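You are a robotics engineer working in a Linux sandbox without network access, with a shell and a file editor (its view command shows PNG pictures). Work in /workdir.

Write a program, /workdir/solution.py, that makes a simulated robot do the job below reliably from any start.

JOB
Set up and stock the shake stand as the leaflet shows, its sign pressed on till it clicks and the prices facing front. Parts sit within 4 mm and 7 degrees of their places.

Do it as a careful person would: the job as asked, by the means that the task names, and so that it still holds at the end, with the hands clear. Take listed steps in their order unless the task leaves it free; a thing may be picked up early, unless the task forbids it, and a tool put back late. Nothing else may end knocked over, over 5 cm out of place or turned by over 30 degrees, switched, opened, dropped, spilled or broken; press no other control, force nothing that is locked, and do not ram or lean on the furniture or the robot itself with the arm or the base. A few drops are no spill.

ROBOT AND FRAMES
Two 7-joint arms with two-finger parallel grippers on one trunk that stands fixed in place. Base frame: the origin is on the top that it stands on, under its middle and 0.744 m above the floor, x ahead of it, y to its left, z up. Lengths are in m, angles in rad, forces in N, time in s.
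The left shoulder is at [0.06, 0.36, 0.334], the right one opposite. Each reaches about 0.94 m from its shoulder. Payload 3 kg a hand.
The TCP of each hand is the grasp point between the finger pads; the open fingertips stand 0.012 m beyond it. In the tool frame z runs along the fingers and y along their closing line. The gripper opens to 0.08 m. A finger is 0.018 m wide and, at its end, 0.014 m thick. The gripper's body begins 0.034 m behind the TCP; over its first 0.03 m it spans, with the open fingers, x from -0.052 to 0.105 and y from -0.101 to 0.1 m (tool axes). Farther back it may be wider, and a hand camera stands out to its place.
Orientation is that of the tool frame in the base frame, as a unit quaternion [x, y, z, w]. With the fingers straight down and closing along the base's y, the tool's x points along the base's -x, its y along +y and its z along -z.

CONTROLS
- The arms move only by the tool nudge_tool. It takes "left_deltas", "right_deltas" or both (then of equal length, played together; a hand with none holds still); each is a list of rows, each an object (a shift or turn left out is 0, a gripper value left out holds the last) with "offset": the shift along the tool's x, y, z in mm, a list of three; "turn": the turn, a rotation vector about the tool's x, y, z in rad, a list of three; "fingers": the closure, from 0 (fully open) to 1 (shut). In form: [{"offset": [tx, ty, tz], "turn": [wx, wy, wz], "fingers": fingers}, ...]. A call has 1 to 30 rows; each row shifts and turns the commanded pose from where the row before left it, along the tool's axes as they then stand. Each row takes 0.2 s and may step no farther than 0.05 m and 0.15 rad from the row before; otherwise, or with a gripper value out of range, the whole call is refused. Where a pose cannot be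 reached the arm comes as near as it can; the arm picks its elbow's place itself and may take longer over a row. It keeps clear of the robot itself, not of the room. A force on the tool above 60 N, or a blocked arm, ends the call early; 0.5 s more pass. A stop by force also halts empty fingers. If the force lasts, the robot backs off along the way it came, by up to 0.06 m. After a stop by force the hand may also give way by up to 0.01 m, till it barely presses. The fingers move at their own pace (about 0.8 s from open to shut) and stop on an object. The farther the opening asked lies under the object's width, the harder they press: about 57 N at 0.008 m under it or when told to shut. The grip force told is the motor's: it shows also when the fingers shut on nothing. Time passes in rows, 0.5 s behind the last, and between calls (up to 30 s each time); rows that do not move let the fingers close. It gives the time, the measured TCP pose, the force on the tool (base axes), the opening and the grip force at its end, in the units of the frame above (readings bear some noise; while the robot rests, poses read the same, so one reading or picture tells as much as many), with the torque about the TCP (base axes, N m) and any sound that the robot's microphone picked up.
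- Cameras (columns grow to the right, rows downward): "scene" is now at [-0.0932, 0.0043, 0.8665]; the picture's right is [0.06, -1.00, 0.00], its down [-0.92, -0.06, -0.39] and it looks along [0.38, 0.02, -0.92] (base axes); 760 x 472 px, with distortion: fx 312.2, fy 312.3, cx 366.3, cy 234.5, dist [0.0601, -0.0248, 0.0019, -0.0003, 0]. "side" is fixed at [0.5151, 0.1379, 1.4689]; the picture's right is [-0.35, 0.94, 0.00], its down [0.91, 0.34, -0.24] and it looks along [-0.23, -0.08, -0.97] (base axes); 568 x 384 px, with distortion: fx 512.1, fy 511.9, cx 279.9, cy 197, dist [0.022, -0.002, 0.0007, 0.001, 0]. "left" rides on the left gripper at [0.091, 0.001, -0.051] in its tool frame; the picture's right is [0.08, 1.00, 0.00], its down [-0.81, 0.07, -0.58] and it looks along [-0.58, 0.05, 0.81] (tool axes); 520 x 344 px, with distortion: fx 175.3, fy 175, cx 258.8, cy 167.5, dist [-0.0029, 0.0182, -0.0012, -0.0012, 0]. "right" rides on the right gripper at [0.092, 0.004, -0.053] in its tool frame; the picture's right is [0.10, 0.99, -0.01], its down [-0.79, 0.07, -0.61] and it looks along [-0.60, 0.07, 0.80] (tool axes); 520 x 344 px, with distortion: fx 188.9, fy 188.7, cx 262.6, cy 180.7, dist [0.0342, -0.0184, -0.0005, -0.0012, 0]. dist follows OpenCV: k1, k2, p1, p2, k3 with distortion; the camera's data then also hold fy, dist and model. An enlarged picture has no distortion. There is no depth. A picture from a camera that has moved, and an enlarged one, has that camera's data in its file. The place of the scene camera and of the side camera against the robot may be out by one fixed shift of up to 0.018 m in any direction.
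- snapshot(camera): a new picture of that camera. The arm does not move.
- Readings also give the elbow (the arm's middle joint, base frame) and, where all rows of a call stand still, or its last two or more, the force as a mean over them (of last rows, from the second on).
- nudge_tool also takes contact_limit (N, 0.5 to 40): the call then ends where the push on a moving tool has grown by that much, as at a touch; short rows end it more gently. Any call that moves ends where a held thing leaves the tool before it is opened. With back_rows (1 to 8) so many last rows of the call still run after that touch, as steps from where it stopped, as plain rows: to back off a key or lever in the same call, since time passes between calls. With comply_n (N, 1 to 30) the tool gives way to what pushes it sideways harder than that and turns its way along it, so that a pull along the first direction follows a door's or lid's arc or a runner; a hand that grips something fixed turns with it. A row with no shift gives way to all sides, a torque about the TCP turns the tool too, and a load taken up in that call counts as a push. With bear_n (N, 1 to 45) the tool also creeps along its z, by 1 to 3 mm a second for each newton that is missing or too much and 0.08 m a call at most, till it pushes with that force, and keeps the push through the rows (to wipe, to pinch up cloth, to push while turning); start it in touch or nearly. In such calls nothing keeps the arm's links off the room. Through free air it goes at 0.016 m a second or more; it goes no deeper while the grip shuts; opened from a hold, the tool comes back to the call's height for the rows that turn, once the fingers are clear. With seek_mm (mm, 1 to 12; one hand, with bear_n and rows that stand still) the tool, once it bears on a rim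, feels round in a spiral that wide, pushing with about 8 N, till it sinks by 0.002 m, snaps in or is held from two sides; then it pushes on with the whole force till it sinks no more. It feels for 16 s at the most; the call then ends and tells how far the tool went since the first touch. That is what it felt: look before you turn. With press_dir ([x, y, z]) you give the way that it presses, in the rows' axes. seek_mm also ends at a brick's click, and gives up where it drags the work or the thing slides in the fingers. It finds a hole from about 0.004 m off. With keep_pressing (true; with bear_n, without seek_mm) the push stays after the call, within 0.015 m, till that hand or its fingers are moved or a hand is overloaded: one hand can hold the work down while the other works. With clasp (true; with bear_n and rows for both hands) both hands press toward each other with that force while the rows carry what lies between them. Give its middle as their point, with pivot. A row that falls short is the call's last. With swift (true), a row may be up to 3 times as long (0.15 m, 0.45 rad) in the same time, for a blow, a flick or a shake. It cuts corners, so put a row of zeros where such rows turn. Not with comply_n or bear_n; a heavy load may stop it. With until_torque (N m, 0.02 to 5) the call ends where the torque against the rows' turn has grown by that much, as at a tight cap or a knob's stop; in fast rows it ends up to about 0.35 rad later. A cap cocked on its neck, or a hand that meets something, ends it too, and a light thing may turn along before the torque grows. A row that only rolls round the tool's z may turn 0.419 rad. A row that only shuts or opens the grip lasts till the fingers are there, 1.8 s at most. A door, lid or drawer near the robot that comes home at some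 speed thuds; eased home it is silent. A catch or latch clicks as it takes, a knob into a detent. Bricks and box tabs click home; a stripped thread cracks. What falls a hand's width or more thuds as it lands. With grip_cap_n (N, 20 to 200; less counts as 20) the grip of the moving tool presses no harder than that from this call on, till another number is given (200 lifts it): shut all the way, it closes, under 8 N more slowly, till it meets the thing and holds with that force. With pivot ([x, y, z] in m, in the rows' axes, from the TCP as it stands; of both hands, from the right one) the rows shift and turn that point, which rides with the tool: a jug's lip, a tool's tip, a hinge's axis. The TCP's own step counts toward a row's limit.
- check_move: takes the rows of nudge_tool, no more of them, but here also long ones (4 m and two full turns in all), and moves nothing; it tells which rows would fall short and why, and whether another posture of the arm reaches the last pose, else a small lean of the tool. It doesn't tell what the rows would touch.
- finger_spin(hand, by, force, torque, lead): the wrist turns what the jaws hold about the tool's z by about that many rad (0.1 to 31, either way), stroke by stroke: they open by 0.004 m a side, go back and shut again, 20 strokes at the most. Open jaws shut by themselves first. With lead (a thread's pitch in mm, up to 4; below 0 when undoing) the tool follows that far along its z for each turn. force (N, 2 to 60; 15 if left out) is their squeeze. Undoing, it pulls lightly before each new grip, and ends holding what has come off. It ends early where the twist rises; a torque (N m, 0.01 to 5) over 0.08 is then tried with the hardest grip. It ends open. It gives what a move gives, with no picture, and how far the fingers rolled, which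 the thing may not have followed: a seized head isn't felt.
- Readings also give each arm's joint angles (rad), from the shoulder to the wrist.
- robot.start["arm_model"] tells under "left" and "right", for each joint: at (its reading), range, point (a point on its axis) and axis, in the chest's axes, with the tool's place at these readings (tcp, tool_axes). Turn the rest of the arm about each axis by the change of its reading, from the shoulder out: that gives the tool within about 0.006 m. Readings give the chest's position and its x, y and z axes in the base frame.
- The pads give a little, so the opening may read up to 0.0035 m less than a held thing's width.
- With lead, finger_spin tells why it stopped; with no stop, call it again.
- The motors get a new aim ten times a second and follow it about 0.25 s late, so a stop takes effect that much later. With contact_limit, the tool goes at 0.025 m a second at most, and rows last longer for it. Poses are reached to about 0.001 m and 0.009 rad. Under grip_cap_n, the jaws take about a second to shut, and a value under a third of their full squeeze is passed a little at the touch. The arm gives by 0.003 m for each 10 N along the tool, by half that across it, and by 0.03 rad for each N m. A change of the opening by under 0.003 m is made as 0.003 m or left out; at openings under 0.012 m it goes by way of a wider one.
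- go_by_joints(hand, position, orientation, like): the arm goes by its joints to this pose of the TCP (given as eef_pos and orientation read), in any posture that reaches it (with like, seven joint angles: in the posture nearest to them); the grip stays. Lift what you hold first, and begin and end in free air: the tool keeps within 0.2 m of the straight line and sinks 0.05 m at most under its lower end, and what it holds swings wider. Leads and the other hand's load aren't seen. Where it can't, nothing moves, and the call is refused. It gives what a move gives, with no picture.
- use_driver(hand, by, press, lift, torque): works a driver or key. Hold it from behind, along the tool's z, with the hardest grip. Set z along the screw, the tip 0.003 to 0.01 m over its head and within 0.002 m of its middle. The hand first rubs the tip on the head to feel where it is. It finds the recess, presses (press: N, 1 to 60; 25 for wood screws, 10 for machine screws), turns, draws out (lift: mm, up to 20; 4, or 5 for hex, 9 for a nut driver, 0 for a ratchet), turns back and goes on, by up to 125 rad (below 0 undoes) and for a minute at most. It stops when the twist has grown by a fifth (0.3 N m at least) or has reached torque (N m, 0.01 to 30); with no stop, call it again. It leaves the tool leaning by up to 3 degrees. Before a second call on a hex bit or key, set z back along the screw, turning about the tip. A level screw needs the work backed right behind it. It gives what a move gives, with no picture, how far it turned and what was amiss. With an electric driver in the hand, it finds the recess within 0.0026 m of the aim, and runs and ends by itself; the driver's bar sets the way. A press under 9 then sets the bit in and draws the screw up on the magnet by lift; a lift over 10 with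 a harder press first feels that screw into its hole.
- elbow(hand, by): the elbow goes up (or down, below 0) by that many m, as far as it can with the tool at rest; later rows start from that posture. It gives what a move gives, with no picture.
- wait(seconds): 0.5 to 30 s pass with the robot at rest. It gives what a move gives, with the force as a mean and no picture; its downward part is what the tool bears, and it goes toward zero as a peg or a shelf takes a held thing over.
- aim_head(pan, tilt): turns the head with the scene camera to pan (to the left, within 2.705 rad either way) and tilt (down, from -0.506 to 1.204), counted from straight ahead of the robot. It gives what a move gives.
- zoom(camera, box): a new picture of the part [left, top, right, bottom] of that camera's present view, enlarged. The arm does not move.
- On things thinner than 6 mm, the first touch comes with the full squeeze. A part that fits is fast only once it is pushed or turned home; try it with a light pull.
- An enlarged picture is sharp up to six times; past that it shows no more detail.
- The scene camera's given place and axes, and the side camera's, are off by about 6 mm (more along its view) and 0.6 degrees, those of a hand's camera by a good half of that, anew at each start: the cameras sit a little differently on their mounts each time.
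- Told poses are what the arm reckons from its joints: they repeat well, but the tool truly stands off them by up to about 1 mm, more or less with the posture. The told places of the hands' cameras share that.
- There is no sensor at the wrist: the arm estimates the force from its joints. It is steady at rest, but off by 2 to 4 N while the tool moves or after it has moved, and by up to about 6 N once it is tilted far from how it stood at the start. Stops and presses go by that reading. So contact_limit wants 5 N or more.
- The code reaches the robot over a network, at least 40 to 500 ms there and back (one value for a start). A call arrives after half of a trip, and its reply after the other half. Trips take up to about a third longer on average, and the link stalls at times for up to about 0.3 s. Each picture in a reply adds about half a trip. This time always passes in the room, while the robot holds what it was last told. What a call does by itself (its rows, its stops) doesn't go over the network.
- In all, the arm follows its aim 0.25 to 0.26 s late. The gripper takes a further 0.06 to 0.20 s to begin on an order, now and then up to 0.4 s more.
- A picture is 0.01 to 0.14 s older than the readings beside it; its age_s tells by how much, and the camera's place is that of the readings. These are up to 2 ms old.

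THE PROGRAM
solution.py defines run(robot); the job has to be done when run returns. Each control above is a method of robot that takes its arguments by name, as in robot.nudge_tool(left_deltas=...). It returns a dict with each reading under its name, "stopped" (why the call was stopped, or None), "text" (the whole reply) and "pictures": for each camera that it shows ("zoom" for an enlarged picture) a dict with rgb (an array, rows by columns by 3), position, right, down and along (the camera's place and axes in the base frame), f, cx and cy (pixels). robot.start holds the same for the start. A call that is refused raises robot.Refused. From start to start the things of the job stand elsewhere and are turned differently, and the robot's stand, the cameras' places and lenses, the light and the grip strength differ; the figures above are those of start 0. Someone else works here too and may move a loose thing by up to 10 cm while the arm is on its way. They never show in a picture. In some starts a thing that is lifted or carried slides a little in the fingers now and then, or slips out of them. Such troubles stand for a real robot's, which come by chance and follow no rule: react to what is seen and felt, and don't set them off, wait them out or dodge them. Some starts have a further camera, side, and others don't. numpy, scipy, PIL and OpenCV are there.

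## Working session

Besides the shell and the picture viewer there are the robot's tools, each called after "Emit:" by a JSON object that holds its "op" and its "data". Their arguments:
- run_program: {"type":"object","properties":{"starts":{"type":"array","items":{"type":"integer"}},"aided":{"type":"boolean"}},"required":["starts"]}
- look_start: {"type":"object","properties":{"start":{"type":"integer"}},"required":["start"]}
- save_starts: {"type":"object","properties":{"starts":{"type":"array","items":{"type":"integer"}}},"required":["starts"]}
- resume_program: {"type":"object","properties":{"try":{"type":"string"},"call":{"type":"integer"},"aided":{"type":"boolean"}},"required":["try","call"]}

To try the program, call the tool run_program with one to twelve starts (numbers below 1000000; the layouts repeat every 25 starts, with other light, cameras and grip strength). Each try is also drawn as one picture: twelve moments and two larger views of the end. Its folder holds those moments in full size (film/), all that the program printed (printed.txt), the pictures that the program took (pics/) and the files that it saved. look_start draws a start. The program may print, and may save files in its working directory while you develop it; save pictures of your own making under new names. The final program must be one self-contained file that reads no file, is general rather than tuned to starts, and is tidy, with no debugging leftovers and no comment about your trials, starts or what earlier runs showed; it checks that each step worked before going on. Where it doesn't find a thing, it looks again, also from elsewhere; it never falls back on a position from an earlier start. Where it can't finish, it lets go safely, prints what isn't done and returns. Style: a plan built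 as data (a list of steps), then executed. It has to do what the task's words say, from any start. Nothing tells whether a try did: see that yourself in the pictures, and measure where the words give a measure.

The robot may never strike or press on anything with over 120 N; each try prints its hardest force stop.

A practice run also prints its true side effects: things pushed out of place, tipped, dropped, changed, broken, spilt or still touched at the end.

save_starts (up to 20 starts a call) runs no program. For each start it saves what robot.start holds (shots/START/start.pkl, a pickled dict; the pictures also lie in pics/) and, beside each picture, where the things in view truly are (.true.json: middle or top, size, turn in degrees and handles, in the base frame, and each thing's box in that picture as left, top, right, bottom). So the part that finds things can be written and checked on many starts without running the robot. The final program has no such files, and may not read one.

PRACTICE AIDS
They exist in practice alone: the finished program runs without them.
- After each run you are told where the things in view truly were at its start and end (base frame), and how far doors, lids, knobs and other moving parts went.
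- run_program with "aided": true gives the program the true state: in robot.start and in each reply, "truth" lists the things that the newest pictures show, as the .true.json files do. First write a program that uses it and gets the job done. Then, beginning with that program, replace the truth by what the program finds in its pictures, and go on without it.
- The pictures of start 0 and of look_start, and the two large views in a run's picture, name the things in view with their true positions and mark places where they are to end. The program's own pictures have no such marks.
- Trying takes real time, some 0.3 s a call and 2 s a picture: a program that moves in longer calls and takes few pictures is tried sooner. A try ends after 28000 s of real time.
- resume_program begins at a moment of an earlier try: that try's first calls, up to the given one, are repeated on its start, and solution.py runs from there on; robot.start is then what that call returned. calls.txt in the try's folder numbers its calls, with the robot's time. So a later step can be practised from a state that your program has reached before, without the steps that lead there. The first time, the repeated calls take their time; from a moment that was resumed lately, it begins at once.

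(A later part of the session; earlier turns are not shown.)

```bash
cd /workdir && cat src/50_rig.py src/60_motion.py
```

```text
# ---------------------------------------------------------------------------
# The robot's controls
# ---------------------------------------------------------------------------

FULL_OPENING = 0.08


class Rig:
    """Calls the robot and keeps its latest readings."""

    def __init__(self, robot):
        self.robot = robot
        self.readings = robot.start
        self.arms = {hand: Arm(hand, robot.start) for hand in HANDS}
        self.trunk = Obstacles(trunk_solids(self.arms.values()))
        self.feet = Obstacles(feet_solids(self.arms.values()))
        self.aims = {hand: self.pose(hand) for hand in HANDS}
        self.sounds = ""

    def call(self, control, **arguments):
        try:
            reply = getattr(self.robot, control)(**arguments)
        except self.robot.Refused as refusal:
            raise NoWay(f"{control} was refused: {refusal}") from refusal
        if "left_eef_pos" in reply:
            self.readings = reply
        self.sounds += str(reply.get("heard") or "")
        return reply

    def pose(self, hand):
        pose = shift(*self.readings[f"{hand}_eef_pos"])
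        pose[:3, :3] = Rotation.from_quat(self.readings[f"{hand}_orientation"]).as_matrix()
        return pose

    def joints(self, hand):
        return np.array(self.readings[f"{hand}_joint angles"])

    def opening(self, hand):
        return self.readings[f"{hand}_opening"]

    def force(self, hand):
        return np.array(self.readings[f"{hand}_contact_force"])

    @staticmethod
    def rows(start, poses, speed):
        """Rows that lead through the poses at about that speed."""
        rows = []
        for pose in poses:
            distance, angle = gap_between(start, pose)
            count = int(max(distance / (0.2 * speed), angle / 0.12)) + 1
            stages = [blend(start, pose, k / count) for k in range(count + 1)]
            for a, b in zip(stages, stages[1:]):
                step = inverse(a) @ b
                rows.append({"offset": (step[:3, 3] / MM).tolist(), "turn": rotation_vector(step).tolist()})
            start = pose
        return rows

    def nudge(self, hand, rows, **options):
        return self.call("nudge_tool", **{f"{hand}_deltas": rows}, **options)

    def glide(self, hand, *poses, speed=0.1, **options):
        """Moves the tool straight through the poses; tells whether nothing stopped it."""
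        rows = self.rows(self.aims[hand], poses, speed) + [{}]
        for first in range(0, len(rows), 30):
            if self.nudge(hand, rows[first:first + 30], **options)["stopped"]:
                self.aims[hand] = self.pose(hand)
                return False
        return self.arrived(hand, poses[-1])

    def arrived(self, hand, aim):
        distance, angle = gap_between(self.pose(hand), aim)
        there = distance < 0.004 and angle < 0.03
        self.aims[hand] = aim if there else self.pose(hand)
        return there

    def swing(self, hand, goal, halvings=3):
        """Moves straight by the joints, in legs that keep the tool near a straight line."""
        arm, start = self.arms[hand], self.joints(hand)
        poses = arm.frames(np.linspace(start, goal, 13))[:, 7]
        track, end = poses[:, :3, 3], poses[-1]
        bulge = np.linalg.norm(track - np.linspace(track[0], track[-1], 13), axis=1).max()
        if not halvings or (bulge < 0.15 and track[:, 2].min() > track[[0, -1], 2].min() - 0.035):
            with suppress(NoWay):
                reply = self.call("go_by_joints", hand=hand, position=end[:3, 3].tolist(), like=goal.tolist(),
                                  orientation=Rotation.from_matrix(end[:3, :3]).as_quat().tolist())
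                if not self.arrived(hand, end) and reply["stopped"]:
                    raise Trouble(f"the {hand} arm was stopped: {reply['stopped']}")
                return
        if halvings:
            self.swing(hand, (start + goal) / 2, halvings - 1)
            self.swing(hand, goal, halvings - 1)
        elif not self.glide(hand, *poses[4::4]):
            raise NoWay(f"the {hand} arm does not get there")

    def set_opening(self, hand, opening, **options):
        closure = float(np.clip(1 - opening / FULL_OPENING, 0, 1))
        self.nudge(hand, [{"fingers": closure}, {}], **options)


# ---------------------------------------------------------------------------
# Free space and paths
# ---------------------------------------------------------------------------

SELF_GAP = 0.012
FOLD_GAP = 0.032
LINK_GAP = 0.012
TRAVEL_GAP = 0.022
CRUISE = 0.14
JOINT_WEIGHT = np.array([1.0, 1.0, 0.8, 0.8, 0.5, 0.5, 0.25])
LINK_RADII = LINK_BALLS[:, 4] * MM


def ball_gaps(points_a, radii_a, points_b, radii_b):
    """Least gap between two sets of balls, for each posture."""
    square = ((points_a ** 2).sum(-1)[..., :, None] + (points_b ** 2).sum(-1)[..., None, :]
              - 2 * points_a @ np.swapaxes(points_b, -1, -2))
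    return (np.sqrt(np.maximum(square, 0)) - radii_a[:, None] - radii_b).min(axis=(-1, -2))


class Space:
    """The room that one arm has, with a given load, among given solids."""

    def __init__(self, rig, hand, solids, load=(), other_joints=None):
        self.arm = rig.arms[hand]
        self.things, self.trunk, self.feet = Obstacles(solids), rig.trunk, rig.feet
        self.bare = np.concatenate([HAND_BALLS, FINGER_SWEEP])
        balls = np.concatenate([self.bare, *[np.pad(solid.points(), ((0, 0), (0, 1))) for solid in load]])
        self.points, self.radii = balls[:, :3], balls[:, 3]
        other = other_hand(hand)
        frames = rig.arms[other].frames(rig.joints(other) if other_joints is None else other_joints)
        other_balls = np.concatenate([HAND_BALLS[HAND_BALLS[:, 3] > 0.015], [[0, 0, -0.03, 0.06]]])
        self.other_points = np.concatenate([Arm.balls(frames)[0], apply(frames[0, 7], other_balls[:, :3])])
        self.other_radii = np.concatenate([LINK_RADII, other_balls[:, 3]])

    def hand_gap(self, poses):
        """Gap from the hand and its load to the things, for each tool pose."""
        points = carried_points(np.reshape(poses, (-1, 4, 4)), self.points)
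        return (self.things.distance(points) - self.radii).min(axis=1)

    def finger_gap(self, poses, opening):
        """Gap from the bare hand, at that opening, to the things."""
        balls = np.concatenate([HAND_BALLS, finger_balls(opening)])
        return (self.things.distance(carried_points(poses, balls[:, :3])) - balls[:, 3]).min(axis=1)

    def hand_trunk_gap(self, poses):
        points = carried_points(np.reshape(poses, (-1, 4, 4)), self.points)
        return (self.trunk.distance(points) - self.radii).min(axis=1)

    def link_gaps(self, frames):
        """Gaps from the links to the things, and from the arm to the rest of the robot."""
        links, hand = Arm.balls(frames), carried_points(frames[:, 7], self.points)
        number = LINK_BALLS[:, 0]
        moving, wrist, shoulder = number >= 3, number >= 5, number <= 2
        far_from_hand = (number <= 4) | ((number == 5) & (LINK_BALLS[:, 3] < -100))
        to_things = (self.things.distance(links[:, moving]) - LINK_RADII[moving]).min(axis=1)
        to_robot = np.minimum.reduce([
            (self.trunk.distance(links[:, moving]) - LINK_RADII[moving]).min(axis=1),
            ball_gaps(links[:, wrist], LINK_RADII[wrist], links[:, shoulder], LINK_RADII[shoulder]),
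            ball_gaps(hand, self.radii, links[:, far_from_hand], LINK_RADII[far_from_hand]),
            ball_gaps(links, LINK_RADII, self.other_points, self.other_radii) - 0.015,
            ball_gaps(hand, self.radii, self.other_points, self.other_radii) - 0.015])
        return to_things, to_robot

    def fold_gap(self, frames):
        """Gap from the forearm and the bare hand to the shoulder and the arms' feet."""
        links, number = Arm.balls(frames), LINK_BALLS[:, 0]
        points = np.concatenate([links[:, number >= 5], carried_points(frames[:, 7], self.bare[:, :3])], axis=1)
        radii = np.concatenate([LINK_RADII[number >= 5], self.bare[:, 3] + 0.01])
        return np.minimum(ball_gaps(points, radii, links[:, number <= 2], LINK_RADII[number <= 2]),
                          (self.feet.distance(points) - radii).min(axis=1))

    def travel_room(self, joints):
        """How much more room each posture has than free travel needs."""
        frames = self.arm.frames(joints)
        to_things, to_robot = self.link_gaps(frames)
        return np.minimum.reduce([np.minimum(to_things, self.hand_gap(frames[:, 7])) - TRAVEL_GAP,
                                  np.minimum(to_robot, self.hand_trunk_gap(frames[:, 7])) - SELF_GAP,
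                                  self.fold_gap(frames) - FOLD_GAP])

    def postures(self, pose):
        """Unlike postures in which the arm has room to reach a pose."""
        if self.hand_trunk_gap(pose)[0] < SELF_GAP:
            return []
        joints = self.arm.postures(pose)
        joints = joints[np.unique(np.round(joints / 0.2), axis=0, return_index=True)[1]]
        return joints[np.isfinite(self.strain(joints))] if len(joints) else []

    def best_posture(self, poses, near, joints):
        """The best way from one of the postures through a chain of close poses: its cost and its last posture."""
        if self.hand_trunk_gap(poses).min() < SELF_GAP:
            return np.inf, None
        strain = np.zeros(len(joints))
        for pose in poses:
            if len(joints):
                joints, reached = self.arm.follow(joints, pose)
                strain = np.maximum(strain, self.strain(joints))
                keep = reached & np.isfinite(strain)
                joints, strain = joints[keep], strain[keep]
        if len(joints):
            keep = self.travel_room(joints) > -0.006
            joints, strain = joints[keep], strain[keep]
        if not len(joints):
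            return np.inf, None
        cost = strain + 0.25 * joints[:, 2] ** 2 + 0.1 * joints[:, 0] ** 2 + 0.06 * joints[:, 4] ** 2
        if near is not None:
            cost = cost + 0.25 * np.linalg.norm((joints - near) * JOINT_WEIGHT, axis=1)
        return cost.min(), joints[np.argmin(cost)]

    def strain(self, joints):
        """A cost that grows as a posture nears an obstacle, a joint's end or a stretched arm."""
        to_things, to_robot = self.link_gaps(self.arm.frames(joints))
        spare = np.array([(to_things - LINK_GAP) / 0.025, (to_robot - SELF_GAP) / 0.02,
                          self.arm.slack(joints) / 0.17, (joints[:, 3] - 0.75) / 0.4])
        return np.where(spare.min(axis=0) < 0, np.inf, [1.5, 1.5, 4.5, 1.5] @ np.maximum(1 - spare, 0) ** 2)

    def passes(self, a, b, need):
        count = int(np.abs((b - a) * JOINT_WEIGHT).sum() / 0.05) + 2
        samples = np.linspace(a, b, count)
        return all(self.travel_room(part).min() >= need for part in (samples[::6], samples))

    def path(self, start, goal):
        """Postures that lead from start to goal by straight joint moves, or None."""
        need = min(0.0, self.travel_room(np.array([start, goal])).min() - 0.002)
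        trees = [self.raised(end, need) for end in (start, goal)]
        for up, down in sorted(itertools.product(*trees), key=self.crossing_cost):
            if self.passes(up[-1], down[-1], need):
                return self.shortened(up, need) + self.shortened(down, need)[::-1]
        chance = np.random.default_rng(0)
        for attempt in range(1500):
            centre = start + (goal - start) * chance.random()
            aim = centre + chance.normal(size=7) * (0.4 + attempt / 700)
            aim = np.clip(aim, self.arm.low + 0.15, self.arm.high - 0.15)
            if self.travel_room(aim)[0] < 0.01:
                continue
            grown = [self.grow(tree, aim, need) for tree in trees]
            if all(grown):
                return self.shortened(trees[0][-1] + trees[1][-1][-2::-1], need)
        return None

    def crossing_cost(self, routes):
        """Prefers to cross between two routes' ends above the height of the bottles, and no higher than that."""
        tools = self.arm.frames([route[-1] for route in routes])[:, 7]
        lowest = (carried_points(tools, self.points)[..., 2] - self.radii).min(axis=1)
        far = np.linalg.norm(tools[0, :2, 3] - tools[1, :2, 3]) > 0.05
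        return sum(map(len, routes)) + 100 * far * np.maximum(CRUISE - lowest, 0).sum()

    def raised(self, joints, need):
        """Routes that lift the tool straight up from a posture."""
        routes = [[joints]]
        for _ in range(4):
            last = routes[-1][-1]
            (higher,), (reached,) = self.arm.follow(last, shift(z=0.06) @ self.arm.tool(last))
            if not reached or self.arm.slack(higher) < 2 * JOINT_SLACK or not self.passes(last, higher, need):
                break
            routes.append(routes[-1] + [higher])
        return routes

    def grow(self, routes, aim, need):
        """Extends the nearest route toward the aim; tells whether it got there."""
        route = min(routes, key=lambda r: np.linalg.norm((r[-1] - aim) * JOINT_WEIGHT))
        for share in (1.0, 0.5, 0.2):
            end = route[-1] + (aim - route[-1]) * share
            if self.passes(route[-1], end, need):
                routes.append(route + [end])
                return share == 1.0
        return False

    def shortened(self, route, need):
        short, at = [route[0]], 0
        while at < len(route) - 1:
            at = next(k for k in range(len(route) - 1, at, -1)
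                      if k == at + 1 or self.passes(route[at], route[k], need))
            short.append(route[at])
        return short


def other_hand(hand):
    return HANDS[1 - HANDS.index(hand)]
```

```bash
cd /workdir && cat src/65_scene.py src/67_survey.py
```

```text
# ---------------------------------------------------------------------------
# What is known of the table, and looking at it
# ---------------------------------------------------------------------------

PARKED = np.array([-1.2, -0.3, 0.0, 2.1, 0.0, 1.3, 0.0])
LOOK_TILT = 0.35
EVERYWHERE = (-2000, 2000)


def direction(azimuth, elevation):
    azimuth, elevation = np.radians([azimuth, elevation])
    return np.array([np.cos(azimuth) * np.cos(elevation), np.sin(azimuth) * np.cos(elevation), np.sin(elevation)])


def directions(azimuths, elevations, pose=np.eye(4)):
    """Ways to look from, in degrees; the azimuths count from the pose's x axis."""
    heading = np.degrees(yaw_of(pose))
    return [direction(heading + azimuth, elevation) for elevation in elevations for azimuth in azimuths]


class Scene:
    """The things found so far, the cameras that look at them and the arms' ways between them."""

    def __init__(self, rig):
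        self.rig = rig
        self.scale, self.table = 1.0, -0.005
        self.things = []
        self.held = {}
        self.furniture = [box((630, 2000), EVERYWHERE, EVERYWHERE)]
        self.unexplored = [box(EVERYWHERE, EVERYWHERE, (-100, 300))]
        self.mounts = {hand: np.eye(4) for hand in HANDS}
        self.viewfinders = {hand: View(hand, rig.call("snapshot", camera=hand)["pictures"][hand], np.eye(4))
                            for hand in HANDS}
        self.brackets = {hand: inverse(rig.pose(hand)) @ self.viewfinders[hand].told for hand in HANDS}

    def every(self, kind):
        return [thing for thing in self.things if thing.kind == kind]

    def the(self, kind):
        return self.every(kind)[0]

    def spot(self, support, place, own_turn, way_out):
        """A spot on a support, given in the mm of that thing's shape."""
        return Spot(shift(*np.multiply(place, self.scale * MM)) @ own_turn, support, way_out)

    def resting_on(self, support):
        """The things that a support carries, also by way of each other."""
        direct = [thing for thing in self.things if thing.spot and thing.spot.support is support]
        return direct + [higher for thing in direct for higher in self.resting_on(thing)]

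    def correct(self, thing, pose):
        """Takes a thing to be at another pose, with all that it carries."""
        change = pose @ inverse(thing.pose)
        for part in [thing, *self.resting_on(thing)]:
            part.pose = change @ part.pose
        for hand, (part, grip) in self.held.items():
            if part is thing:
                self.held[hand] = part, replace(grip, pose=inverse(pose) @ self.rig.pose(hand))

    def follow_hands(self):
        for hand, (part, grip) in self.held.items():
            part.pose = self.rig.pose(hand) @ inverse(grip.pose)

    def points(self, *things):
        self.follow_hands()
        return np.concatenate([solid.points(0.04) for thing in things for solid in thing.solids(self.scale)])

    def solids(self, without=()):
        self.follow_hands()
        return [solid for thing in self.things if thing not in without for solid in thing.solids(self.scale)]

    def room(self):
        """The table, the furniture, and whatever may stand to the left and right of the job's things."""
        ys = self.points(*self.things)[:, 1] / MM if self.things else np.array(EVERYWHERE)
        sides = (max(ys.max(), 250) + 130, 3000), (-3000, min(ys.min(), -350) - 130)
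        return [box(EVERYWHERE, EVERYWHERE, (-100, self.table / MM)), *self.furniture, *self.unexplored,
                *[box((100, 2000), side, (0, 220)) for side in sides]]

    def space(self, hand, other_joints=None):
        part, grip = self.held.get(hand, (None, None))
        load = part.solids(self.scale, inverse(grip.pose)) if part else ()
        return Space(self.rig, hand, self.room() + self.solids([part]), load, other_joints)

    def is_at(self, hand, joints):
        return np.abs(self.rig.joints(hand) - joints).max() < 0.05

    def travel(self, hand, joints):
        if self.is_at(hand, joints):
            return
        route = self.space(hand).path(self.rig.joints(hand), joints)
        if route is None:
            raise NoWay(f"the {hand} arm has no free way")
        for posture in route[1:]:
            self.rig.swing(hand, posture)

    def clear_for(self, hand):
        """Parks the other arm, unless it holds something."""
        if other_hand(hand) not in self.held:
            self.travel(other_hand(hand), PARKED)

    def covers(self, camera):
        """The parts of the robot that may stand in a camera's way."""
        solids = trunk_solids(self.rig.arms.values())
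        for hand, arm in self.rig.arms.items():
            parts = HAND_SOLIDS + finger_solids(self.rig.opening(hand))
            if hand != camera:
                parts = parts + CAMERA_SOLIDS
            solids += [part.grown(2 * MM).placed(self.rig.pose(hand)) for part in parts]
            balls = zip(Arm.balls(arm.frames(self.rig.joints(hand)))[0], LINK_BALLS)
            solids += [Solid(shift(*middle), np.full(3, ball[4] * MM), True) for middle, ball in balls
                       if hand != camera or ball[0] < 5]
        return solids

    def picture(self, hand, points=None, margin=0.012):
        """A new view from a hand's camera: the whole picture, or one enlarged to the points."""
        if points is None:
            picture = self.rig.call("snapshot", camera=hand)["pictures"][hand]
        else:
            finder = self.viewfinders[hand]
            finder.pose = self.rig.pose(hand) @ self.brackets[hand] @ self.mounts[hand]
            pixels = finder.project(points)
            pad = margin * finder.focal[0] / np.linalg.norm(points - finder.eye, axis=1).mean()
            low, high = np.clip([pixels.min(axis=0) - pad, pixels.max(axis=0) + pad], 0, finder.size)
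            half = finder.size / 2 * np.clip(((high - low) / finder.size).max(), 1 / 6, 1)
            middle = np.clip((low + high) / 2, half, finder.size - half)
            corners = np.concatenate([middle - half, middle + half]).tolist()
            picture = self.rig.call("zoom", camera=hand, box=corners)["pictures"]["zoom"]
        return View(hand, picture, self.mounts[hand], self.covers(hand))

    def viewpoints(self, hand, points, ways, distance, hiding=(), rolls=8):
        """Postures from which the hand's camera sees the points: (cost, joints, camera pose), best first."""
        other = other_hand(hand)
        space, found = self.space(hand, None if other in self.held else PARKED), []
        middle = (points.min(axis=0) + points.max(axis=0)) / 2
        holder = [solid.placed(self.rig.pose(other)) for solid in HAND_SOLIDS + CAMERA_SOLIDS if other in self.held]
        in_the_way = Obstacles([*hiding, *holder, *trunk_solids(self.rig.arms.values())])
        for way in ways:
            hidden = in_the_way.hide(middle + distance * way, points, 0.5 * MM).mean()
            if hidden > 0.8:
                continue
            eye = (shift(*middle) @ turn(z=np.arctan2(way[1], way[0])) @ turn(y=np.arccos(way[2]))
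                   @ shift(z=distance) @ FINGERS_DOWN)
            for roll in np.linspace(0, 2 * np.pi, rolls, endpoint=False):
                tool = eye @ turn(z=roll) @ turn(y=LOOK_TILT) @ shift(*-self.brackets[hand][:3, 3])
                if space.hand_gap(tool)[0] > TRAVEL_GAP:
                    cost, joints = space.best_posture([tool], self.rig.joints(hand), space.postures(tool))
                    if joints is not None:
                        found.append((cost + 6 * hidden, joints, tool @ self.brackets[hand]))
        return sorted(found, key=lambda viewpoint: viewpoint[0])

    def view_from(self, hand, joints, points=None, margin=0.012):
        self.clear_for(hand)
        if hand not in self.held and self.rig.opening(hand) < 0.07:
            self.rig.set_opening(hand, FULL_OPENING)
        self.travel(hand, joints)
        self.rig.call("wait", seconds=0.5)
        return self.picture(hand, points, margin)

    def look_at(self, points, ways, distance=0.25, hiding=(), margin=0.012):
        """Takes a free hand's camera to where it sees the points from one of the ways."""
        hands = sorted((hand for hand in HANDS if hand not in self.held), key=lambda hand: (
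            np.linalg.norm(points.mean(axis=0) - self.rig.arms[hand].shoulder) + 0.2 * self.is_at(hand, PARKED)))
        for farther, hand in itertools.product((0.0, 0.1, 0.2), hands):
            for _, joints, _ in self.viewpoints(hand, points, ways, distance + farther, hiding)[:2]:
                with suppress(NoWay):
                    return self.view_from(hand, joints, points, margin)
        raise NoWay("the cameras find no place to look from")

    def measure(self, thing, views, spreads, least=0.6, firmness=0.3):
        """Fits a thing's pose to the views; tells whether it is there. Only the base is fitted without its load."""
        load = [thing] if thing.kind == "base" else [thing, *self.resting_on(thing)]
        solids = self.solids(load)
        found = fit(views, assembly(load, self.scale), thing.pose, self.scale, spreads, solids)
        there = found.share >= least and found.firmness >= firmness
        if there:
            self.correct(thing, found.pose)
        return there


# ---------------------------------------------------------------------------
# Finding the things of the job, and reading the leaflet
# ---------------------------------------------------------------------------

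POSTS = (("right", 0.28, -0.45), ("right", 0.32, -0.12), ("left", 0.28, 0.4), ("left", 0.32, 0.08))
POST_SHIFTS = ((0.0, 0.0), (0.07, -0.09), (-0.06, 0.09))

# The slots of the rack: what stands in each, where, and how it is turned.
RACK_SLOTS = (("panel", 0, 55, 0), ("sign", 0, 4.5, 0), ("divider", -135, 0, 90), ("divider", 135, 0, 90),
              ("ticket", -75, -55, 0), ("ticket", 0, -55, 0), ("ticket", 75, -55, 0))
OUT_OF_RACK = ((0, 0, 15),)

# How loosely each kind of part stands where it was last seen or put.
PLAY = {"panel": spread(1.2, 0.8, 0.3, 2, 0, 0.3), "sign": spread(1.2, 0.5, 0.3, 0.2, 0, 0.2),
        "divider": spread(1.2, 0.7, 0.3, 0.4, 0, 0.4), "ticket": spread(1.2, 0.9, 0.3, 0.2, 0, 1),
        "bottle": spread(3, 3, 0.2), "base": spread(1, 1, yaw=0.4), "rack": spread(1.5, 1.5, yaw=0.5, size=0.003)}
UNSEEN = shift(0.3, 0, -1)


def likest(colours, wanted):
    """Pairs each colour with one of the wanted ones, so that they agree best in all; gives the indices."""
    differences = (np.array(colours)[:, None] - np.array(wanted)) @ (np.eye(3) - 0.2)
    return linear_sum_assignment((differences ** 2).sum(axis=2))[1]


class Survey:
    """Looks over the whole table from above and finds things in those views."""

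    def __init__(self, scene):
        self.scene = scene
        self.views = []
        self.size_spread = 0.05
        self.leaflet = None
        self.lane_colours = []
        self.stock = {}

    def look_over(self, dx, dy):
        for hand, x, y in POSTS:
            viewpoints = self.scene.viewpoints(hand, np.array([[x + dx, y + dy, 0]]), [UP], 0.52, rolls=1)
            for _, joints, _ in viewpoints:
                with suppress(NoWay):
                    self.views.append(self.scene.view_from(hand, joints))

    def seek(self, name, finder, *arguments):
        """Runs a finder on the views, and on more views from elsewhere for as long as it fails."""
        for number, post_shift in enumerate(POST_SHIFTS):
            if number or not self.views:
                self.look_over(*post_shift)
            with suppress(NoWay):
                if finder(*arguments):
                    return
        raise Missing(f"cannot find {name}")

    def hunt(self, kind, count, without=(), area=WORK_AREA):
        scene = self.scene
        for view in self.views:
            view.pose = view.told @ scene.mounts[view.camera]
        known = [solid.grown(4 * MM) for solid in scene.solids(without)]
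        return hunt(self.views, kind, scene.table, scene.scale, known + scene.furniture[1:], count, area)

    def find_leaflet(self):
        """Finds the leaflet and the wall behind it, and marks where other things seem to stand."""
        scene, shape = self.scene, SHAPES["leaflet"]
        likeness, pose, size = self.hunt("leaflet", 3)[0]
        found = fit(self.views, shape, pose, size, spread(8, 8, 3, 0, 0, 2, 0.04))
        if likeness < 0.42 or found.share < 0.65:
            return False
        self.leaflet = moved(found.pose, found.scale, np.zeros(7)) @ SHEET
        back = apply(found.pose, found.scale * grid([-0.21, 0.21], [0.105], [0]))[:, 0].max()
        scene.furniture = [box((back / MM, 2000), EVERYWHERE, EVERYWHERE),
                           shape.solids[0].placed(found.pose, found.scale).grown(5 * MM)]
        scene.unexplored = [box((-160, 160), (-80, 80), (0, 170)).placed(self.hunt("rack", 2)[0][1])]
        scene.unexplored += [drum(30, (0, 135)).placed(pose) for _, pose, _ in self.hunt("bottle", 14)]
        return True

    def find_support(self, support):
        """Finds the base or the rack with all that it carries, for the first time or near where it last stood."""
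        scene = self.scene
        load = [support, *scene.resting_on(support)]
        shape, hiding = assembly(load, scene.scale), scene.solids(load)
        poses, area = [support.pose], support.pose[:2, 3:] + [-0.15, 0.15]
        if support.pose is UNSEEN:
            poses, area = [], WORK_AREA
        for pose in poses + [pose for _, pose, _ in self.hunt(support.kind, 2, load, area)]:
            points = apply(pose, np.concatenate([shape.edges[:, 0], apply(HALF_TURN, shape.edges[:, 0])]))
            view = scene.look_at(points, directions(range(0, 360, 60), [75]), 0.35, hiding, 0.03)
            best = max((self.fit_support(view, shape, pose @ own_turn, hiding) for own_turn in (np.eye(4), HALF_TURN)),
                       key=lambda found: found.share)
            if best.share > 0.66 and best.firmness > 0.55:
                scene.correct(support, shift(*best.pose[:2, 3], scene.table) @ turn(z=yaw_of(best.pose)))
                return True
        return False

    def fit_support(self, view, shape, pose, hiding):
        found, size = Fit(pose, self.scene.scale), self.size_spread
        for spreads in (spread(10, 8, yaw=3, size=size), spread(2, 2, 0, 8 * size, 8 * size, 1, size / 3)):
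            found = fit([view], shape, found.pose, found.scale, spreads, hiding)
        return found

    def unlike_views(self, hand, thing):
        """Views of a thing from near and far, each from a side and at a slant unlike the others."""
        scene, used = self.scene, []
        points, hiding = scene.points(thing), scene.solids([thing]) + scene.unexplored

        def merit(viewpoint):
            cost, _, camera = viewpoint
            return min((0.5 * gap_between(camera, other)[1] + 2 * np.linalg.norm(camera[2, :3] - other[2, :3])
                        + np.linalg.norm(camera[:3, 2] - other[:3, 2]) for other in used), default=0) - 0.25 * cost

        for distance, count in ((0.21, 3), (0.36, 5)):
            viewpoints = scene.viewpoints(hand, points, directions(range(0, 360, 60), (50, 68)), distance, hiding)
            while viewpoints and len(used) < count:
                viewpoints.sort(key=merit)
                _, joints, camera = viewpoints.pop()
                with suppress(NoWay):
                    view = scene.view_from(hand, joints, points)
                    used.append(camera)
                    yield view

    def calibrate(self):
        """Learns the cameras' mounts, the table's height and the parts' size from views of the base."""
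        scene, matches = self.scene, []
        base = scene.the("base")
        for hand in sorted(HANDS, key=lambda name: scene.is_at(name, PARKED)):
            fits = [self.fit_support(view, base.shape, base.pose, scene.unexplored)
                    for view in self.unlike_views(hand, base)]
            fits = [found for found in fits if found.share > 0.7]
            if len(fits) < 3:
                raise Trouble(f"the {hand} camera cannot make out the base")
            matches += [found.matches[0] for found in fits]
        base.pose, scene.scale, scene.mounts = calibrate(matches, base.pose, scene.scale, scene.mounts)
        scene.table, self.size_spread = base.pose[2, 3], 0.004

    def find_base(self):
        self.scene.things = [Thing("base", UNSEEN)]
        self.seek("the base", self.find_support, self.scene.the("base"))

    def find_rack(self):
        scene, rack = self.scene, Thing("rack", UNSEEN)
        scene.things = [scene.the("base"), rack]
        for kind, x, y, yaw in RACK_SLOTS:
            spot = scene.spot(rack, (x, y, RACK_FLOOR), turn(z=np.radians(yaw)), OUT_OF_RACK)
            scene.things.append(Thing(kind, spot.pose, spot))
        self.seek("the rack", self.find_support, rack)

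    def find_bottles(self):
        """Finds all the bottles that are not in the stand, and their flavours."""
        scene, shape, found = self.scene, SHAPES["bottle"], []
        loose = [bottle for bottle in scene.every("bottle") if not (bottle.spot and bottle.spot.support)
                 and all(bottle is not part for part, _ in scene.held.values())]
        flavours = [bottle.flavour for bottle in loose] if scene.every("bottle") else list(self.stock.values())
        hiding = scene.solids(loose)
        for likeness, pose, _ in self.hunt("bottle", len(flavours) + 6, loose):
            bottle = fit(self.views, shape, pose, scene.scale, spread(4, 4, 0.5), hiding)
            if bottle.share > 0.62 and all(gap_between(bottle.pose, other)[0] > 0.04 for _, other in found):
                found.append((likeness + bottle.share, bottle.pose))
                hiding += Thing("bottle", bottle.pose).solids(scene.scale)
        if len(found) < len(flavours):
            return False
        poses = [pose for _, pose in sorted(found, key=lambda place: -place[0])[:len(flavours)]]
        bottles = [Thing("bottle", pose, Spot(pose)) for pose in poses]
        scene.things = [thing for thing in scene.things if thing not in loose] + bottles
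        scene.unexplored = []
        if bottles:
            self.name_flavours(bottles, [self.cap_colour(bottle) for bottle in bottles], flavours)
        return True

    def cap_colour(self, bottle):
        points = apply(bottle.pose, ring(9, 124)[:, 0] * self.scene.scale)
        seen = [(log_colour(view, points, self.scene.solids([bottle])), bare_table(view)) for view in self.views]
        return np.median([cap - table for cap, table in seen if cap is not None] or [np.zeros(3)], axis=0)

    def name_flavours(self, parts, colours, flavours):
        for part, index in zip(parts, likest(colours, [self.lane_colours[flavour] for flavour in flavours])):
            part.flavour = flavours[index]

    def read_leaflet(self):
        """Reads from the drawing which flavour goes where; a flavour is the number of the lane that it heads."""
        scene, sheet = self.scene, self.leaflet
        size = np.linalg.norm(sheet[:3, 0])
        pose, drawing = sheet @ np.diag([1 / size] * 3 + [1]), Shape([], rectangle(*DRAWING, 0, 4), 0)
        for elevations in ((55, 65), (80,), (45,)):
            view = scene.look_at(apply(sheet, drawing.edges[:, 0]), directions((-125, -90, -55), elevations, pose),
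                                 0.28, scene.solids(), 0.03)
            found = fit([view], drawing, pose, size, spread(6, 6, yaw=1, size=0.01), scene.solids())
            page = moved(found.pose, found.scale, np.zeros(7))
            caps = {(row, lane): log_colour(view, apply(page @ shift(x * MM, y * MM), ring(3, 0)[:, 0]), scene.solids())
                    for row, y in DRAWN_ROWS.items() for lane, x in enumerate(DRAWN_LANES)}
            if found.share > 0.6 and all(colour is not None for colour in caps.values()):
                self.lane_colours = [caps["front", lane] for lane in range(len(LANES))]
                self.stock = {place: int(likest([colour], self.lane_colours)[0]) for place, colour in caps.items()}
                return
        raise Trouble("cannot read the leaflet's drawing")

    def read_tickets(self):
        """Learns each ticket's flavour, and turns its frame so that the price is on its front."""
        scene = self.scene
        tickets, rack = scene.every("ticket"), scene.the("rack")
        views = [scene.look_at(scene.points(*tickets), directions(np.add(side, (-20, 0, 20)), (45, 58), rack.pose),
                               0.25, scene.solids(tickets)) for side in (90, -90)]
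        face, colours = scene.scale * MM * grid(np.linspace(-17, 17, 24), [0], np.linspace(17, 36, 14)), []
        for ticket in tickets:
            if not scene.measure(ticket, views, PLAY["ticket"]):
                raise Missing("a ticket is not in its slot")
            faces = []
            for view in views:
                side = np.sign(apply(inverse(ticket.pose), view.eye)[1])
                points = apply(ticket.pose @ shift(y=2 * MM * side), face)
                shades = np.log(cv2.GaussianBlur(view.colours(points.reshape(24, 14, 3)), (3, 3), 0) + 8).reshape(-1, 3)
                shades = shades[view.shows(points, scene.solids([ticket]))]
                if len(shades) < len(points) / 3:
                    raise Trouble("a ticket's face is hidden")
                faces.append((np.ptp(np.percentile(shades.mean(axis=1), (5, 95))), side, np.median(shades, axis=0)))
            blank, printed = sorted(faces, key=lambda seen: seen[0])
            if printed[1] > 0:
                ticket.pose = ticket.pose @ HALF_TURN
                ticket.spot = replace(ticket.spot, offset=ticket.spot.offset @ HALF_TURN)
            colours.append(blank[2])
        self.name_flavours(tickets, colours, range(len(LANES)))

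    def look_again(self):
        """Finds the base, the rack and the loose bottles anew."""
        self.views = []
        for kind in ("base", "rack"):
            self.seek(f"the {kind}", self.find_support, self.scene.the(kind))
        self.seek("the bottles", self.find_bottles)
```

```bash
cd /workdir && cat src/70_grasps.py src/80_handling.py
```

```text
# ---------------------------------------------------------------------------
# Choosing how to take a part from where it is to where it goes
# ---------------------------------------------------------------------------

HAND_GAP = 0.0025


@dataclass
class Grip:
    """The tool's pose in the part's frame, the width that it holds, and the openings to take and to let go."""
    pose: np.ndarray
    width: float
    opening: float
    release: float
    cost: float


# For each kind, in mm and degrees: the width held, the spare opening to take and to let go, the
# pads' depths under the top, the hand's turns about the upright, its offsets along the part, its tilts.
HOLDS = {
    "base": (5.2, 17, 12, (18,), (90, -90), (-91.3, 91.3), range(-40, 41, 20)),
    "panel": (3, 20, 24, (22, 13), (0,), (0, -25, 25), range(-50, 51, 10)),
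    "sign": (4, 20, 24, (22, 13), (0,), (0, -25, 25), range(-50, 51, 10)),
    "divider": (3, 17, 11, (22, 13), (0,), (0, -20, 20, -40, 40), range(-50, 51, 10)),
    "ticket": (46, 10, 4, (13, 6), (90, -90), (0,), range(-70, 71, 5)),
    "bottle": (34, 22, 8, (12,), (0,), (0,), range(-50, 51, 10)),
}


def grips_of(kind, scale):
    """The ways to hold a part from above, best first."""
    width, to_take, to_release, depths, *choices = HOLDS[kind]
    own, grips = Obstacles(Thing(kind, np.eye(4)).solids(scale)), []
    for depth, about, offset, tilt in itertools.product(depths, *choices):
        pose = (shift(offset * MM, 0, (SHAPES[kind].height * scale - depth) * MM) @ turn(z=np.radians(about))
                @ FINGERS_DOWN @ turn(y=np.radians(tilt)) @ shift(z=-0.007 if kind == "ticket" else -0.003))
        if (own.distance(apply(pose, HAND_BALLS[:, :3])) - HAND_BALLS[:, 3]).min() > HAND_GAP:
            cost = (tilt / 45) ** 2 + abs(offset) / (20 if kind in ("panel", "sign") else 80) + (depths[0] - depth) / 10
            grips.append(Grip(pose, *(width * scale + np.array([0, to_take, to_release])) * MM, cost))
    return sorted(grips, key=lambda grip: grip.cost)


@dataclass
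class Approach:
    """A way in to a part's pose: the part's turn, offsets from there outward, and the posture at the outer end."""
    cost: float = np.inf
    turn: np.ndarray = None
    offsets: np.ndarray = None
    joints: np.ndarray = None

    def __bool__(self):
        return self.joints is not None


def best_approach(space, spot, turns, grip, opening, near=None, least_gap=HAND_GAP):
    """The best way to a spot over the part's like turns: from straight above, else slanting toward the shoulder."""
    best, corners = Approach(), spot.corners
    inner = np.concatenate([np.linspace(a, b, 3, endpoint=False) for a, b in zip([np.zeros(3), *corners], corners)])
    outward = unit((spot.pose[:3, 3] - space.arm.shoulder) * [1, 1, 0])
    for own_turn in turns:
        tool = spot.pose @ own_turn @ grip.pose
        if space.finger_gap(tool[None], opening)[0] < least_gap or not len(joints := space.postures(tool)):
            continue
        for slant in (0.0, 0.7, 1.6):
            offsets = np.concatenate([inner, corners[-1] + np.outer(np.arange(0, 0.18, 0.015), UP + slant * outward)])
            poses = np.array([shift(*offset) @ tool for offset in offsets])
            loaded = space.hand_gap(poses)
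            top = np.argmax((loaded > TRAVEL_GAP) & (offsets[:, 2] >= max(corners[-1, 2], 0.055)))
            gap = space.finger_gap(poses[:top + 1], opening).min()
            if not top or gap < least_gap or (slant and loaded[len(inner):top + 1].min() < 0):
                continue
            cost, outer = space.best_posture(poses[[*range(0, top, 3), top]], near, joints)
            cost += max(0.0, 1 - gap / 0.008) + 0.2 * slant
            if cost < best.cost:
                best = Approach(cost, own_turn, np.array([*corners, offsets[top]]), outer)
            if cost < 1.5 or top == len(inner):
                break
    return best


@dataclass
class Move:
    """One hand's way to take a part and to set it on a spot."""
    cost: float = np.inf
    hand: str = None
    part: Thing = None
    grip: Grip = None
    taking: Approach = None
    spot: Spot = None

    def __bool__(self):
        return self.hand is not None


def working_space(scene, hand, part, grip):
    """The room for handling a part with the other arm parked. Fingers may brush a ticket, which gives way."""
    solids = scene.room() + scene.solids(scene.every("ticket") if part.kind == "ticket" else [part])
    return Space(scene.rig, hand, solids, part.solids(scene.scale, inverse(grip.pose)), PARKED)


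def within_reach(scene, part, spot, cost=np.inf):
    """Whether a hand can hold a part on a spot at less than that cost."""
    return any(best_approach(working_space(scene, hand, part, grip), spot, part.shape.symmetries(), grip,
                             grip.release).cost < cost
               for grip in grips_of(part.kind, scene.scale) for hand in HANDS)


def best_move(scene, part, source, spot):
    """The best move of a part from one spot to another."""
    best, turns = Move(), part.shape.symmetries()
    for grip, hand in itertools.product(grips_of(part.kind, scene.scale), HANDS):
        if grip.cost + 1.0 > best.cost:
            break
        space = working_space(scene, hand, part, grip)
        setting = best_approach(space, spot, turns, grip, grip.release)
        if grip.cost + setting.cost < best.cost:
            taking = best_approach(space, source, turns, grip, grip.opening, setting.joints)
            if grip.cost + setting.cost + taking.cost < best.cost:
                best = Move(grip.cost + setting.cost + taking.cost, hand, part, grip, taking, spot)
    return best


def as_it_stands(part):
    """The spot that a part is on, at the very pose that it has."""
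    spot = part.spot or Spot(part.pose)
    return replace(spot, offset=spot.offset @ inverse(spot.pose) @ part.pose)


def best_shove(scene, part, spot):
    """The best move that shifts a part to a nearby spot without lifting it."""
    move = best_move(scene, part, as_it_stands(part), spot)
    if move and not spot.support:
        space = working_space(scene, move.hand, part, move.grip)
        poses = [shift(z=0.01) @ blend(part.pose, spot.pose, share) @ move.grip.pose for share in np.linspace(0, 1, 9)]
        gaps = np.minimum(space.hand_gap(poses), space.hand_trunk_gap(poses) - 0.03)
        if gaps.min() < min(0.008, gaps[0]):
            return Move()
    return move


def resting_spots(scene, part):
    """Free spots where a part can be set down, to be taken again in another way."""
    if part.kind == "bottle":
        spots = [Spot(shift(*place)) for place in grid([0.22, 0.32, 0.42], np.linspace(-0.3, 0.3, 7), [scene.table])]
        room = Obstacles(scene.furniture + scene.solids([part]))
        return [spot for spot in spots if room.distance(spot.pose[:3, 3]) > 0.07]
    slots = [scene.spot(scene.the("rack"), (x, y, RACK_FLOOR), turn(z=np.radians(yaw + extra)), OUT_OF_RACK)
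             for kind, x, y, yaw in RACK_SLOTS if kind == part.kind for extra in (0, 180)[:3 - part.shape.turns]]
    return [slot for slot in slots
            if all(gap_between(slot.pose, other.pose)[0] > 0.03 for other in scene.every(part.kind) if other is not part)]


def next_move(scene, parts, spot):
    """The best move that brings one of the parts to the spot, or else to where it can be taken there from."""
    best = min((best_move(scene, part, as_it_stands(part), spot) for part in parts), key=lambda move: move.cost)
    if best:
        return best
    for part in parts:
        onward = [(best_move(scene, part, rest, spot).cost, rest) for rest in resting_spots(scene, part)]
        for cost, rest in sorted(onward, key=lambda pair: pair[0]):
            move = np.isfinite(cost) and best_move(scene, part, as_it_stands(part), rest)
            if move:
                return move
    raise NoWay(f"no hand can take the {parts[0].kind} to its place")


# ---------------------------------------------------------------------------
# Taking, carrying and setting down
# ---------------------------------------------------------------------------

TOUCH = 8.0

# How a part may sit in the fingers after a good grip, and after it has slid in them.
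SNUG = {"ticket": spread(0.2, 0.8, 0.5, 2, 0, 0), "bottle": spread(0.8, 0.3, 0.5, 0.2, 0.4, 0),
        **dict.fromkeys(("panel", "sign", "divider"), spread(1.5, 0.25, 0.5, 0.1, 0.3, 0.1))}
SLID = {"ticket": spread(0.3, 4, 6, 8, 0.3, 0.3),
        **dict.fromkeys(("panel", "sign", "divider", "bottle"), spread(5, 0.5, 7, 0.2, 4, 0.2))}

# Sideways offsets (mm) of the tries to get a part into a mouth.
PROBES = ((0, 0), (0, 0), (0, 1.3), (0, -1.3), (1.5, 0), (-1.5, 0))


class Handler:
    """Carries out moves, and checks each stage by sight and touch."""

    def __init__(self, scene):
        self.scene, self.rig = scene, scene.rig

    def take(self, move):
        scene, rig, hand, part, grip = self.scene, self.rig, move.hand, move.part, move.grip
        expected = part.pose
        view = scene.view_from(hand, move.taking.joints, scene.points(part))
        if not scene.measure(part, [view], PLAY[part.kind]) or gap_between(expected, part.pose)[0] > 0.008:
            raise Missing(f"the {part.kind} is no longer where it was")
        tool = part.pose @ move.taking.turn @ grip.pose
        way = [shift(*offset) @ tool for offset in move.taking.offsets]
        rig.set_opening(hand, grip.opening)
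        rig.glide(hand, *way[::-1], tool, contact_limit=TOUCH)
        if gap_between(rig.pose(hand), tool)[0] < 0.003:
            rig.set_opening(hand, 0)
        if not self.holds(hand, grip):
            rig.set_opening(hand, max(grip.opening, rig.opening(hand)))
            rig.glide(hand, *[pose for pose in way if pose[2, 3] > rig.pose(hand)[2, 3]] or way[-1:])
            raise Missing(f"the fingers did not get the {part.kind}")
        slip = inverse(tool) @ rig.pose(hand)
        pose = grip.pose @ shift(slip[0, 3], 0, slip[2, 3]) @ turn(y=rotation_vector(slip)[1])
        scene.held[hand] = part, replace(grip, pose=pose)
        part.origin, part.spot = as_it_stands(part), None
        rig.glide(hand, way[0], speed=0.04) and rig.glide(hand, *way[1:], speed=0.08)
        self.expect_held(hand)

    def holds(self, hand, grip):
        return -min(0.0035, 0.6 * grip.width) < self.rig.opening(hand) - grip.width < 0.0035

    def expect_held(self, hand):
        part, grip = self.scene.held[hand]
        if not self.holds(hand, grip):
            raise Trouble(f"the {part.kind} slipped out of the fingers")

    def carry(self, hand, spot):
        """Takes the held part to where the way in to the spot begins."""
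        part, grip = self.scene.held[hand]
        approach = best_approach(working_space(self.scene, hand, part, grip), spot, part.shape.symmetries(),
                                 grip, grip.release, self.rig.joints(hand))
        if not approach:
            raise NoWay(f"the {part.kind} cannot be set down as it is held")
        self.scene.clear_for(hand)
        self.scene.travel(hand, approach.joints)
        self.rig.call("wait", seconds=0.5)
        self.expect_held(hand)
        return approach

    def sits_as_taken(self, hand):
        """Measures the held part with the hand's own camera; tells whether it has kept its place in the fingers."""
        scene, (part, _) = self.scene, self.scene.held[hand]
        view, expected = scene.picture(hand, scene.points(part)), part.pose
        return scene.measure(part, [view], SNUG[part.kind], 0.65, 0.4) and gap_between(expected, part.pose)[0] < 0.003

    def measure_hold(self, hand):
        """Measures the held part with both cameras, the other hand's from the side."""
        scene, (part, _) = self.scene, self.scene.held[hand]
        views = [scene.picture(hand, scene.points(part), 0.025)]
        with suppress(NoWay):
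            ways = directions((55, 90, 125, -55, -90, -125), (15, 35), self.rig.pose(hand))
            views.append(scene.look_at(scene.points(part), ways, 0.3, scene.solids([part]), 0.025))
        scene.measure(part, views[-1:], SLID[part.kind])
        scene.measure(part, views, SNUG[part.kind])

    def set_down(self, hand, spot):
        """Brings the held part down on a spot, lets go of it there and draws back."""
        scene, rig, (part, _) = self.scene, self.rig, self.scene.held[hand]
        clips = part.kind == "sign" and spot.support.kind == "panel"
        approach = self.carry(hand, spot)
        for number, probe in enumerate(PROBES):
            if not self.sits_as_taken(hand) or number == 1:
                self.measure_hold(hand)
                approach = self.carry(hand, spot)
            self.check_support(hand, spot)
            grip = scene.held[hand][1]
            tool = spot.pose @ shift(*np.multiply(probe, MM)) @ approach.turn @ grip.pose
            way = [shift(*offset) @ tool for offset in approach.offsets]
            rig.sounds = ""
            down = self.lower(hand, tool, way, 0.002 * clips) and (not clips or self.press_home(hand, tool))
            self.expect_held(hand)
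            if down:
                rig.set_opening(hand, grip.release)
                del scene.held[hand]
                part.pose, part.spot = spot.pose, spot
            rig.glide(hand, *[pose for pose in way[:-1] if pose[2, 3] > rig.pose(hand)[2, 3]], way[-1], speed=0.06)
            if down:
                return
        raise Trouble(f"the {part.kind} does not go into its place")

    def check_support(self, hand, spot):
        """Measures the base or the rack from where the hand now is."""
        scene, support = self.scene, spot.support
        while support and support.spot:
            support = support.spot.support
        if support and not scene.measure(support, [scene.picture(hand, scene.points(support))], PLAY["base"], 0.5):
            view = scene.look_at(scene.points(support), directions(range(0, 360, 45), (40, 60)), 0.33,
                                 scene.solids([support]))
            scene.clear_for(hand)
            if not scene.measure(support, [view], PLAY["base"], 0.5):
                raise Missing(f"the {support.kind} is no longer where it was")

    def lower(self, hand, tool, way, beyond):
        """Goes down a way by touch; tells whether the part got well into the mouth."""
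        rig, mouth = self.rig, way[0]
        if not rig.glide(hand, *way[::-1], contact_limit=1.5 * TOUCH):
            return False
        trim = blend(np.eye(4), inverse(rig.pose(hand)) @ mouth, 0.8)
        rig.glide(hand, mouth @ trim, shift(z=-beyond) @ tool @ trim, contact_limit=TOUCH, speed=0.025)
        depth, before = mouth[2, 3] - tool[2, 3] - 0.003, np.inf
        while 0.002 < (height := rig.pose(hand)[2, 3] - tool[2, 3]) < before - 0.0008:
            rig.glide(hand, shift(z=-height) @ rig.pose(hand), contact_limit=TOUCH, speed=0.025)
            before = height
        return height < 0.45 * depth

    def press_home(self, hand, tool):
        """Presses the sign down, each time harder, till it clicks."""
        rig = self.rig
        for force in (16, 26, 36, 45):
            if "snap" in rig.sounds or rig.pose(hand)[2, 3] < tool[2, 3] - 0.004:
                break
            rig.nudge(hand, [{}] * 8, bear_n=force, press_dir=(-rig.pose(hand)[2, :3]).tolist())
            rig.aims[hand] = rig.pose(hand)
        return "snap" in rig.sounds
```

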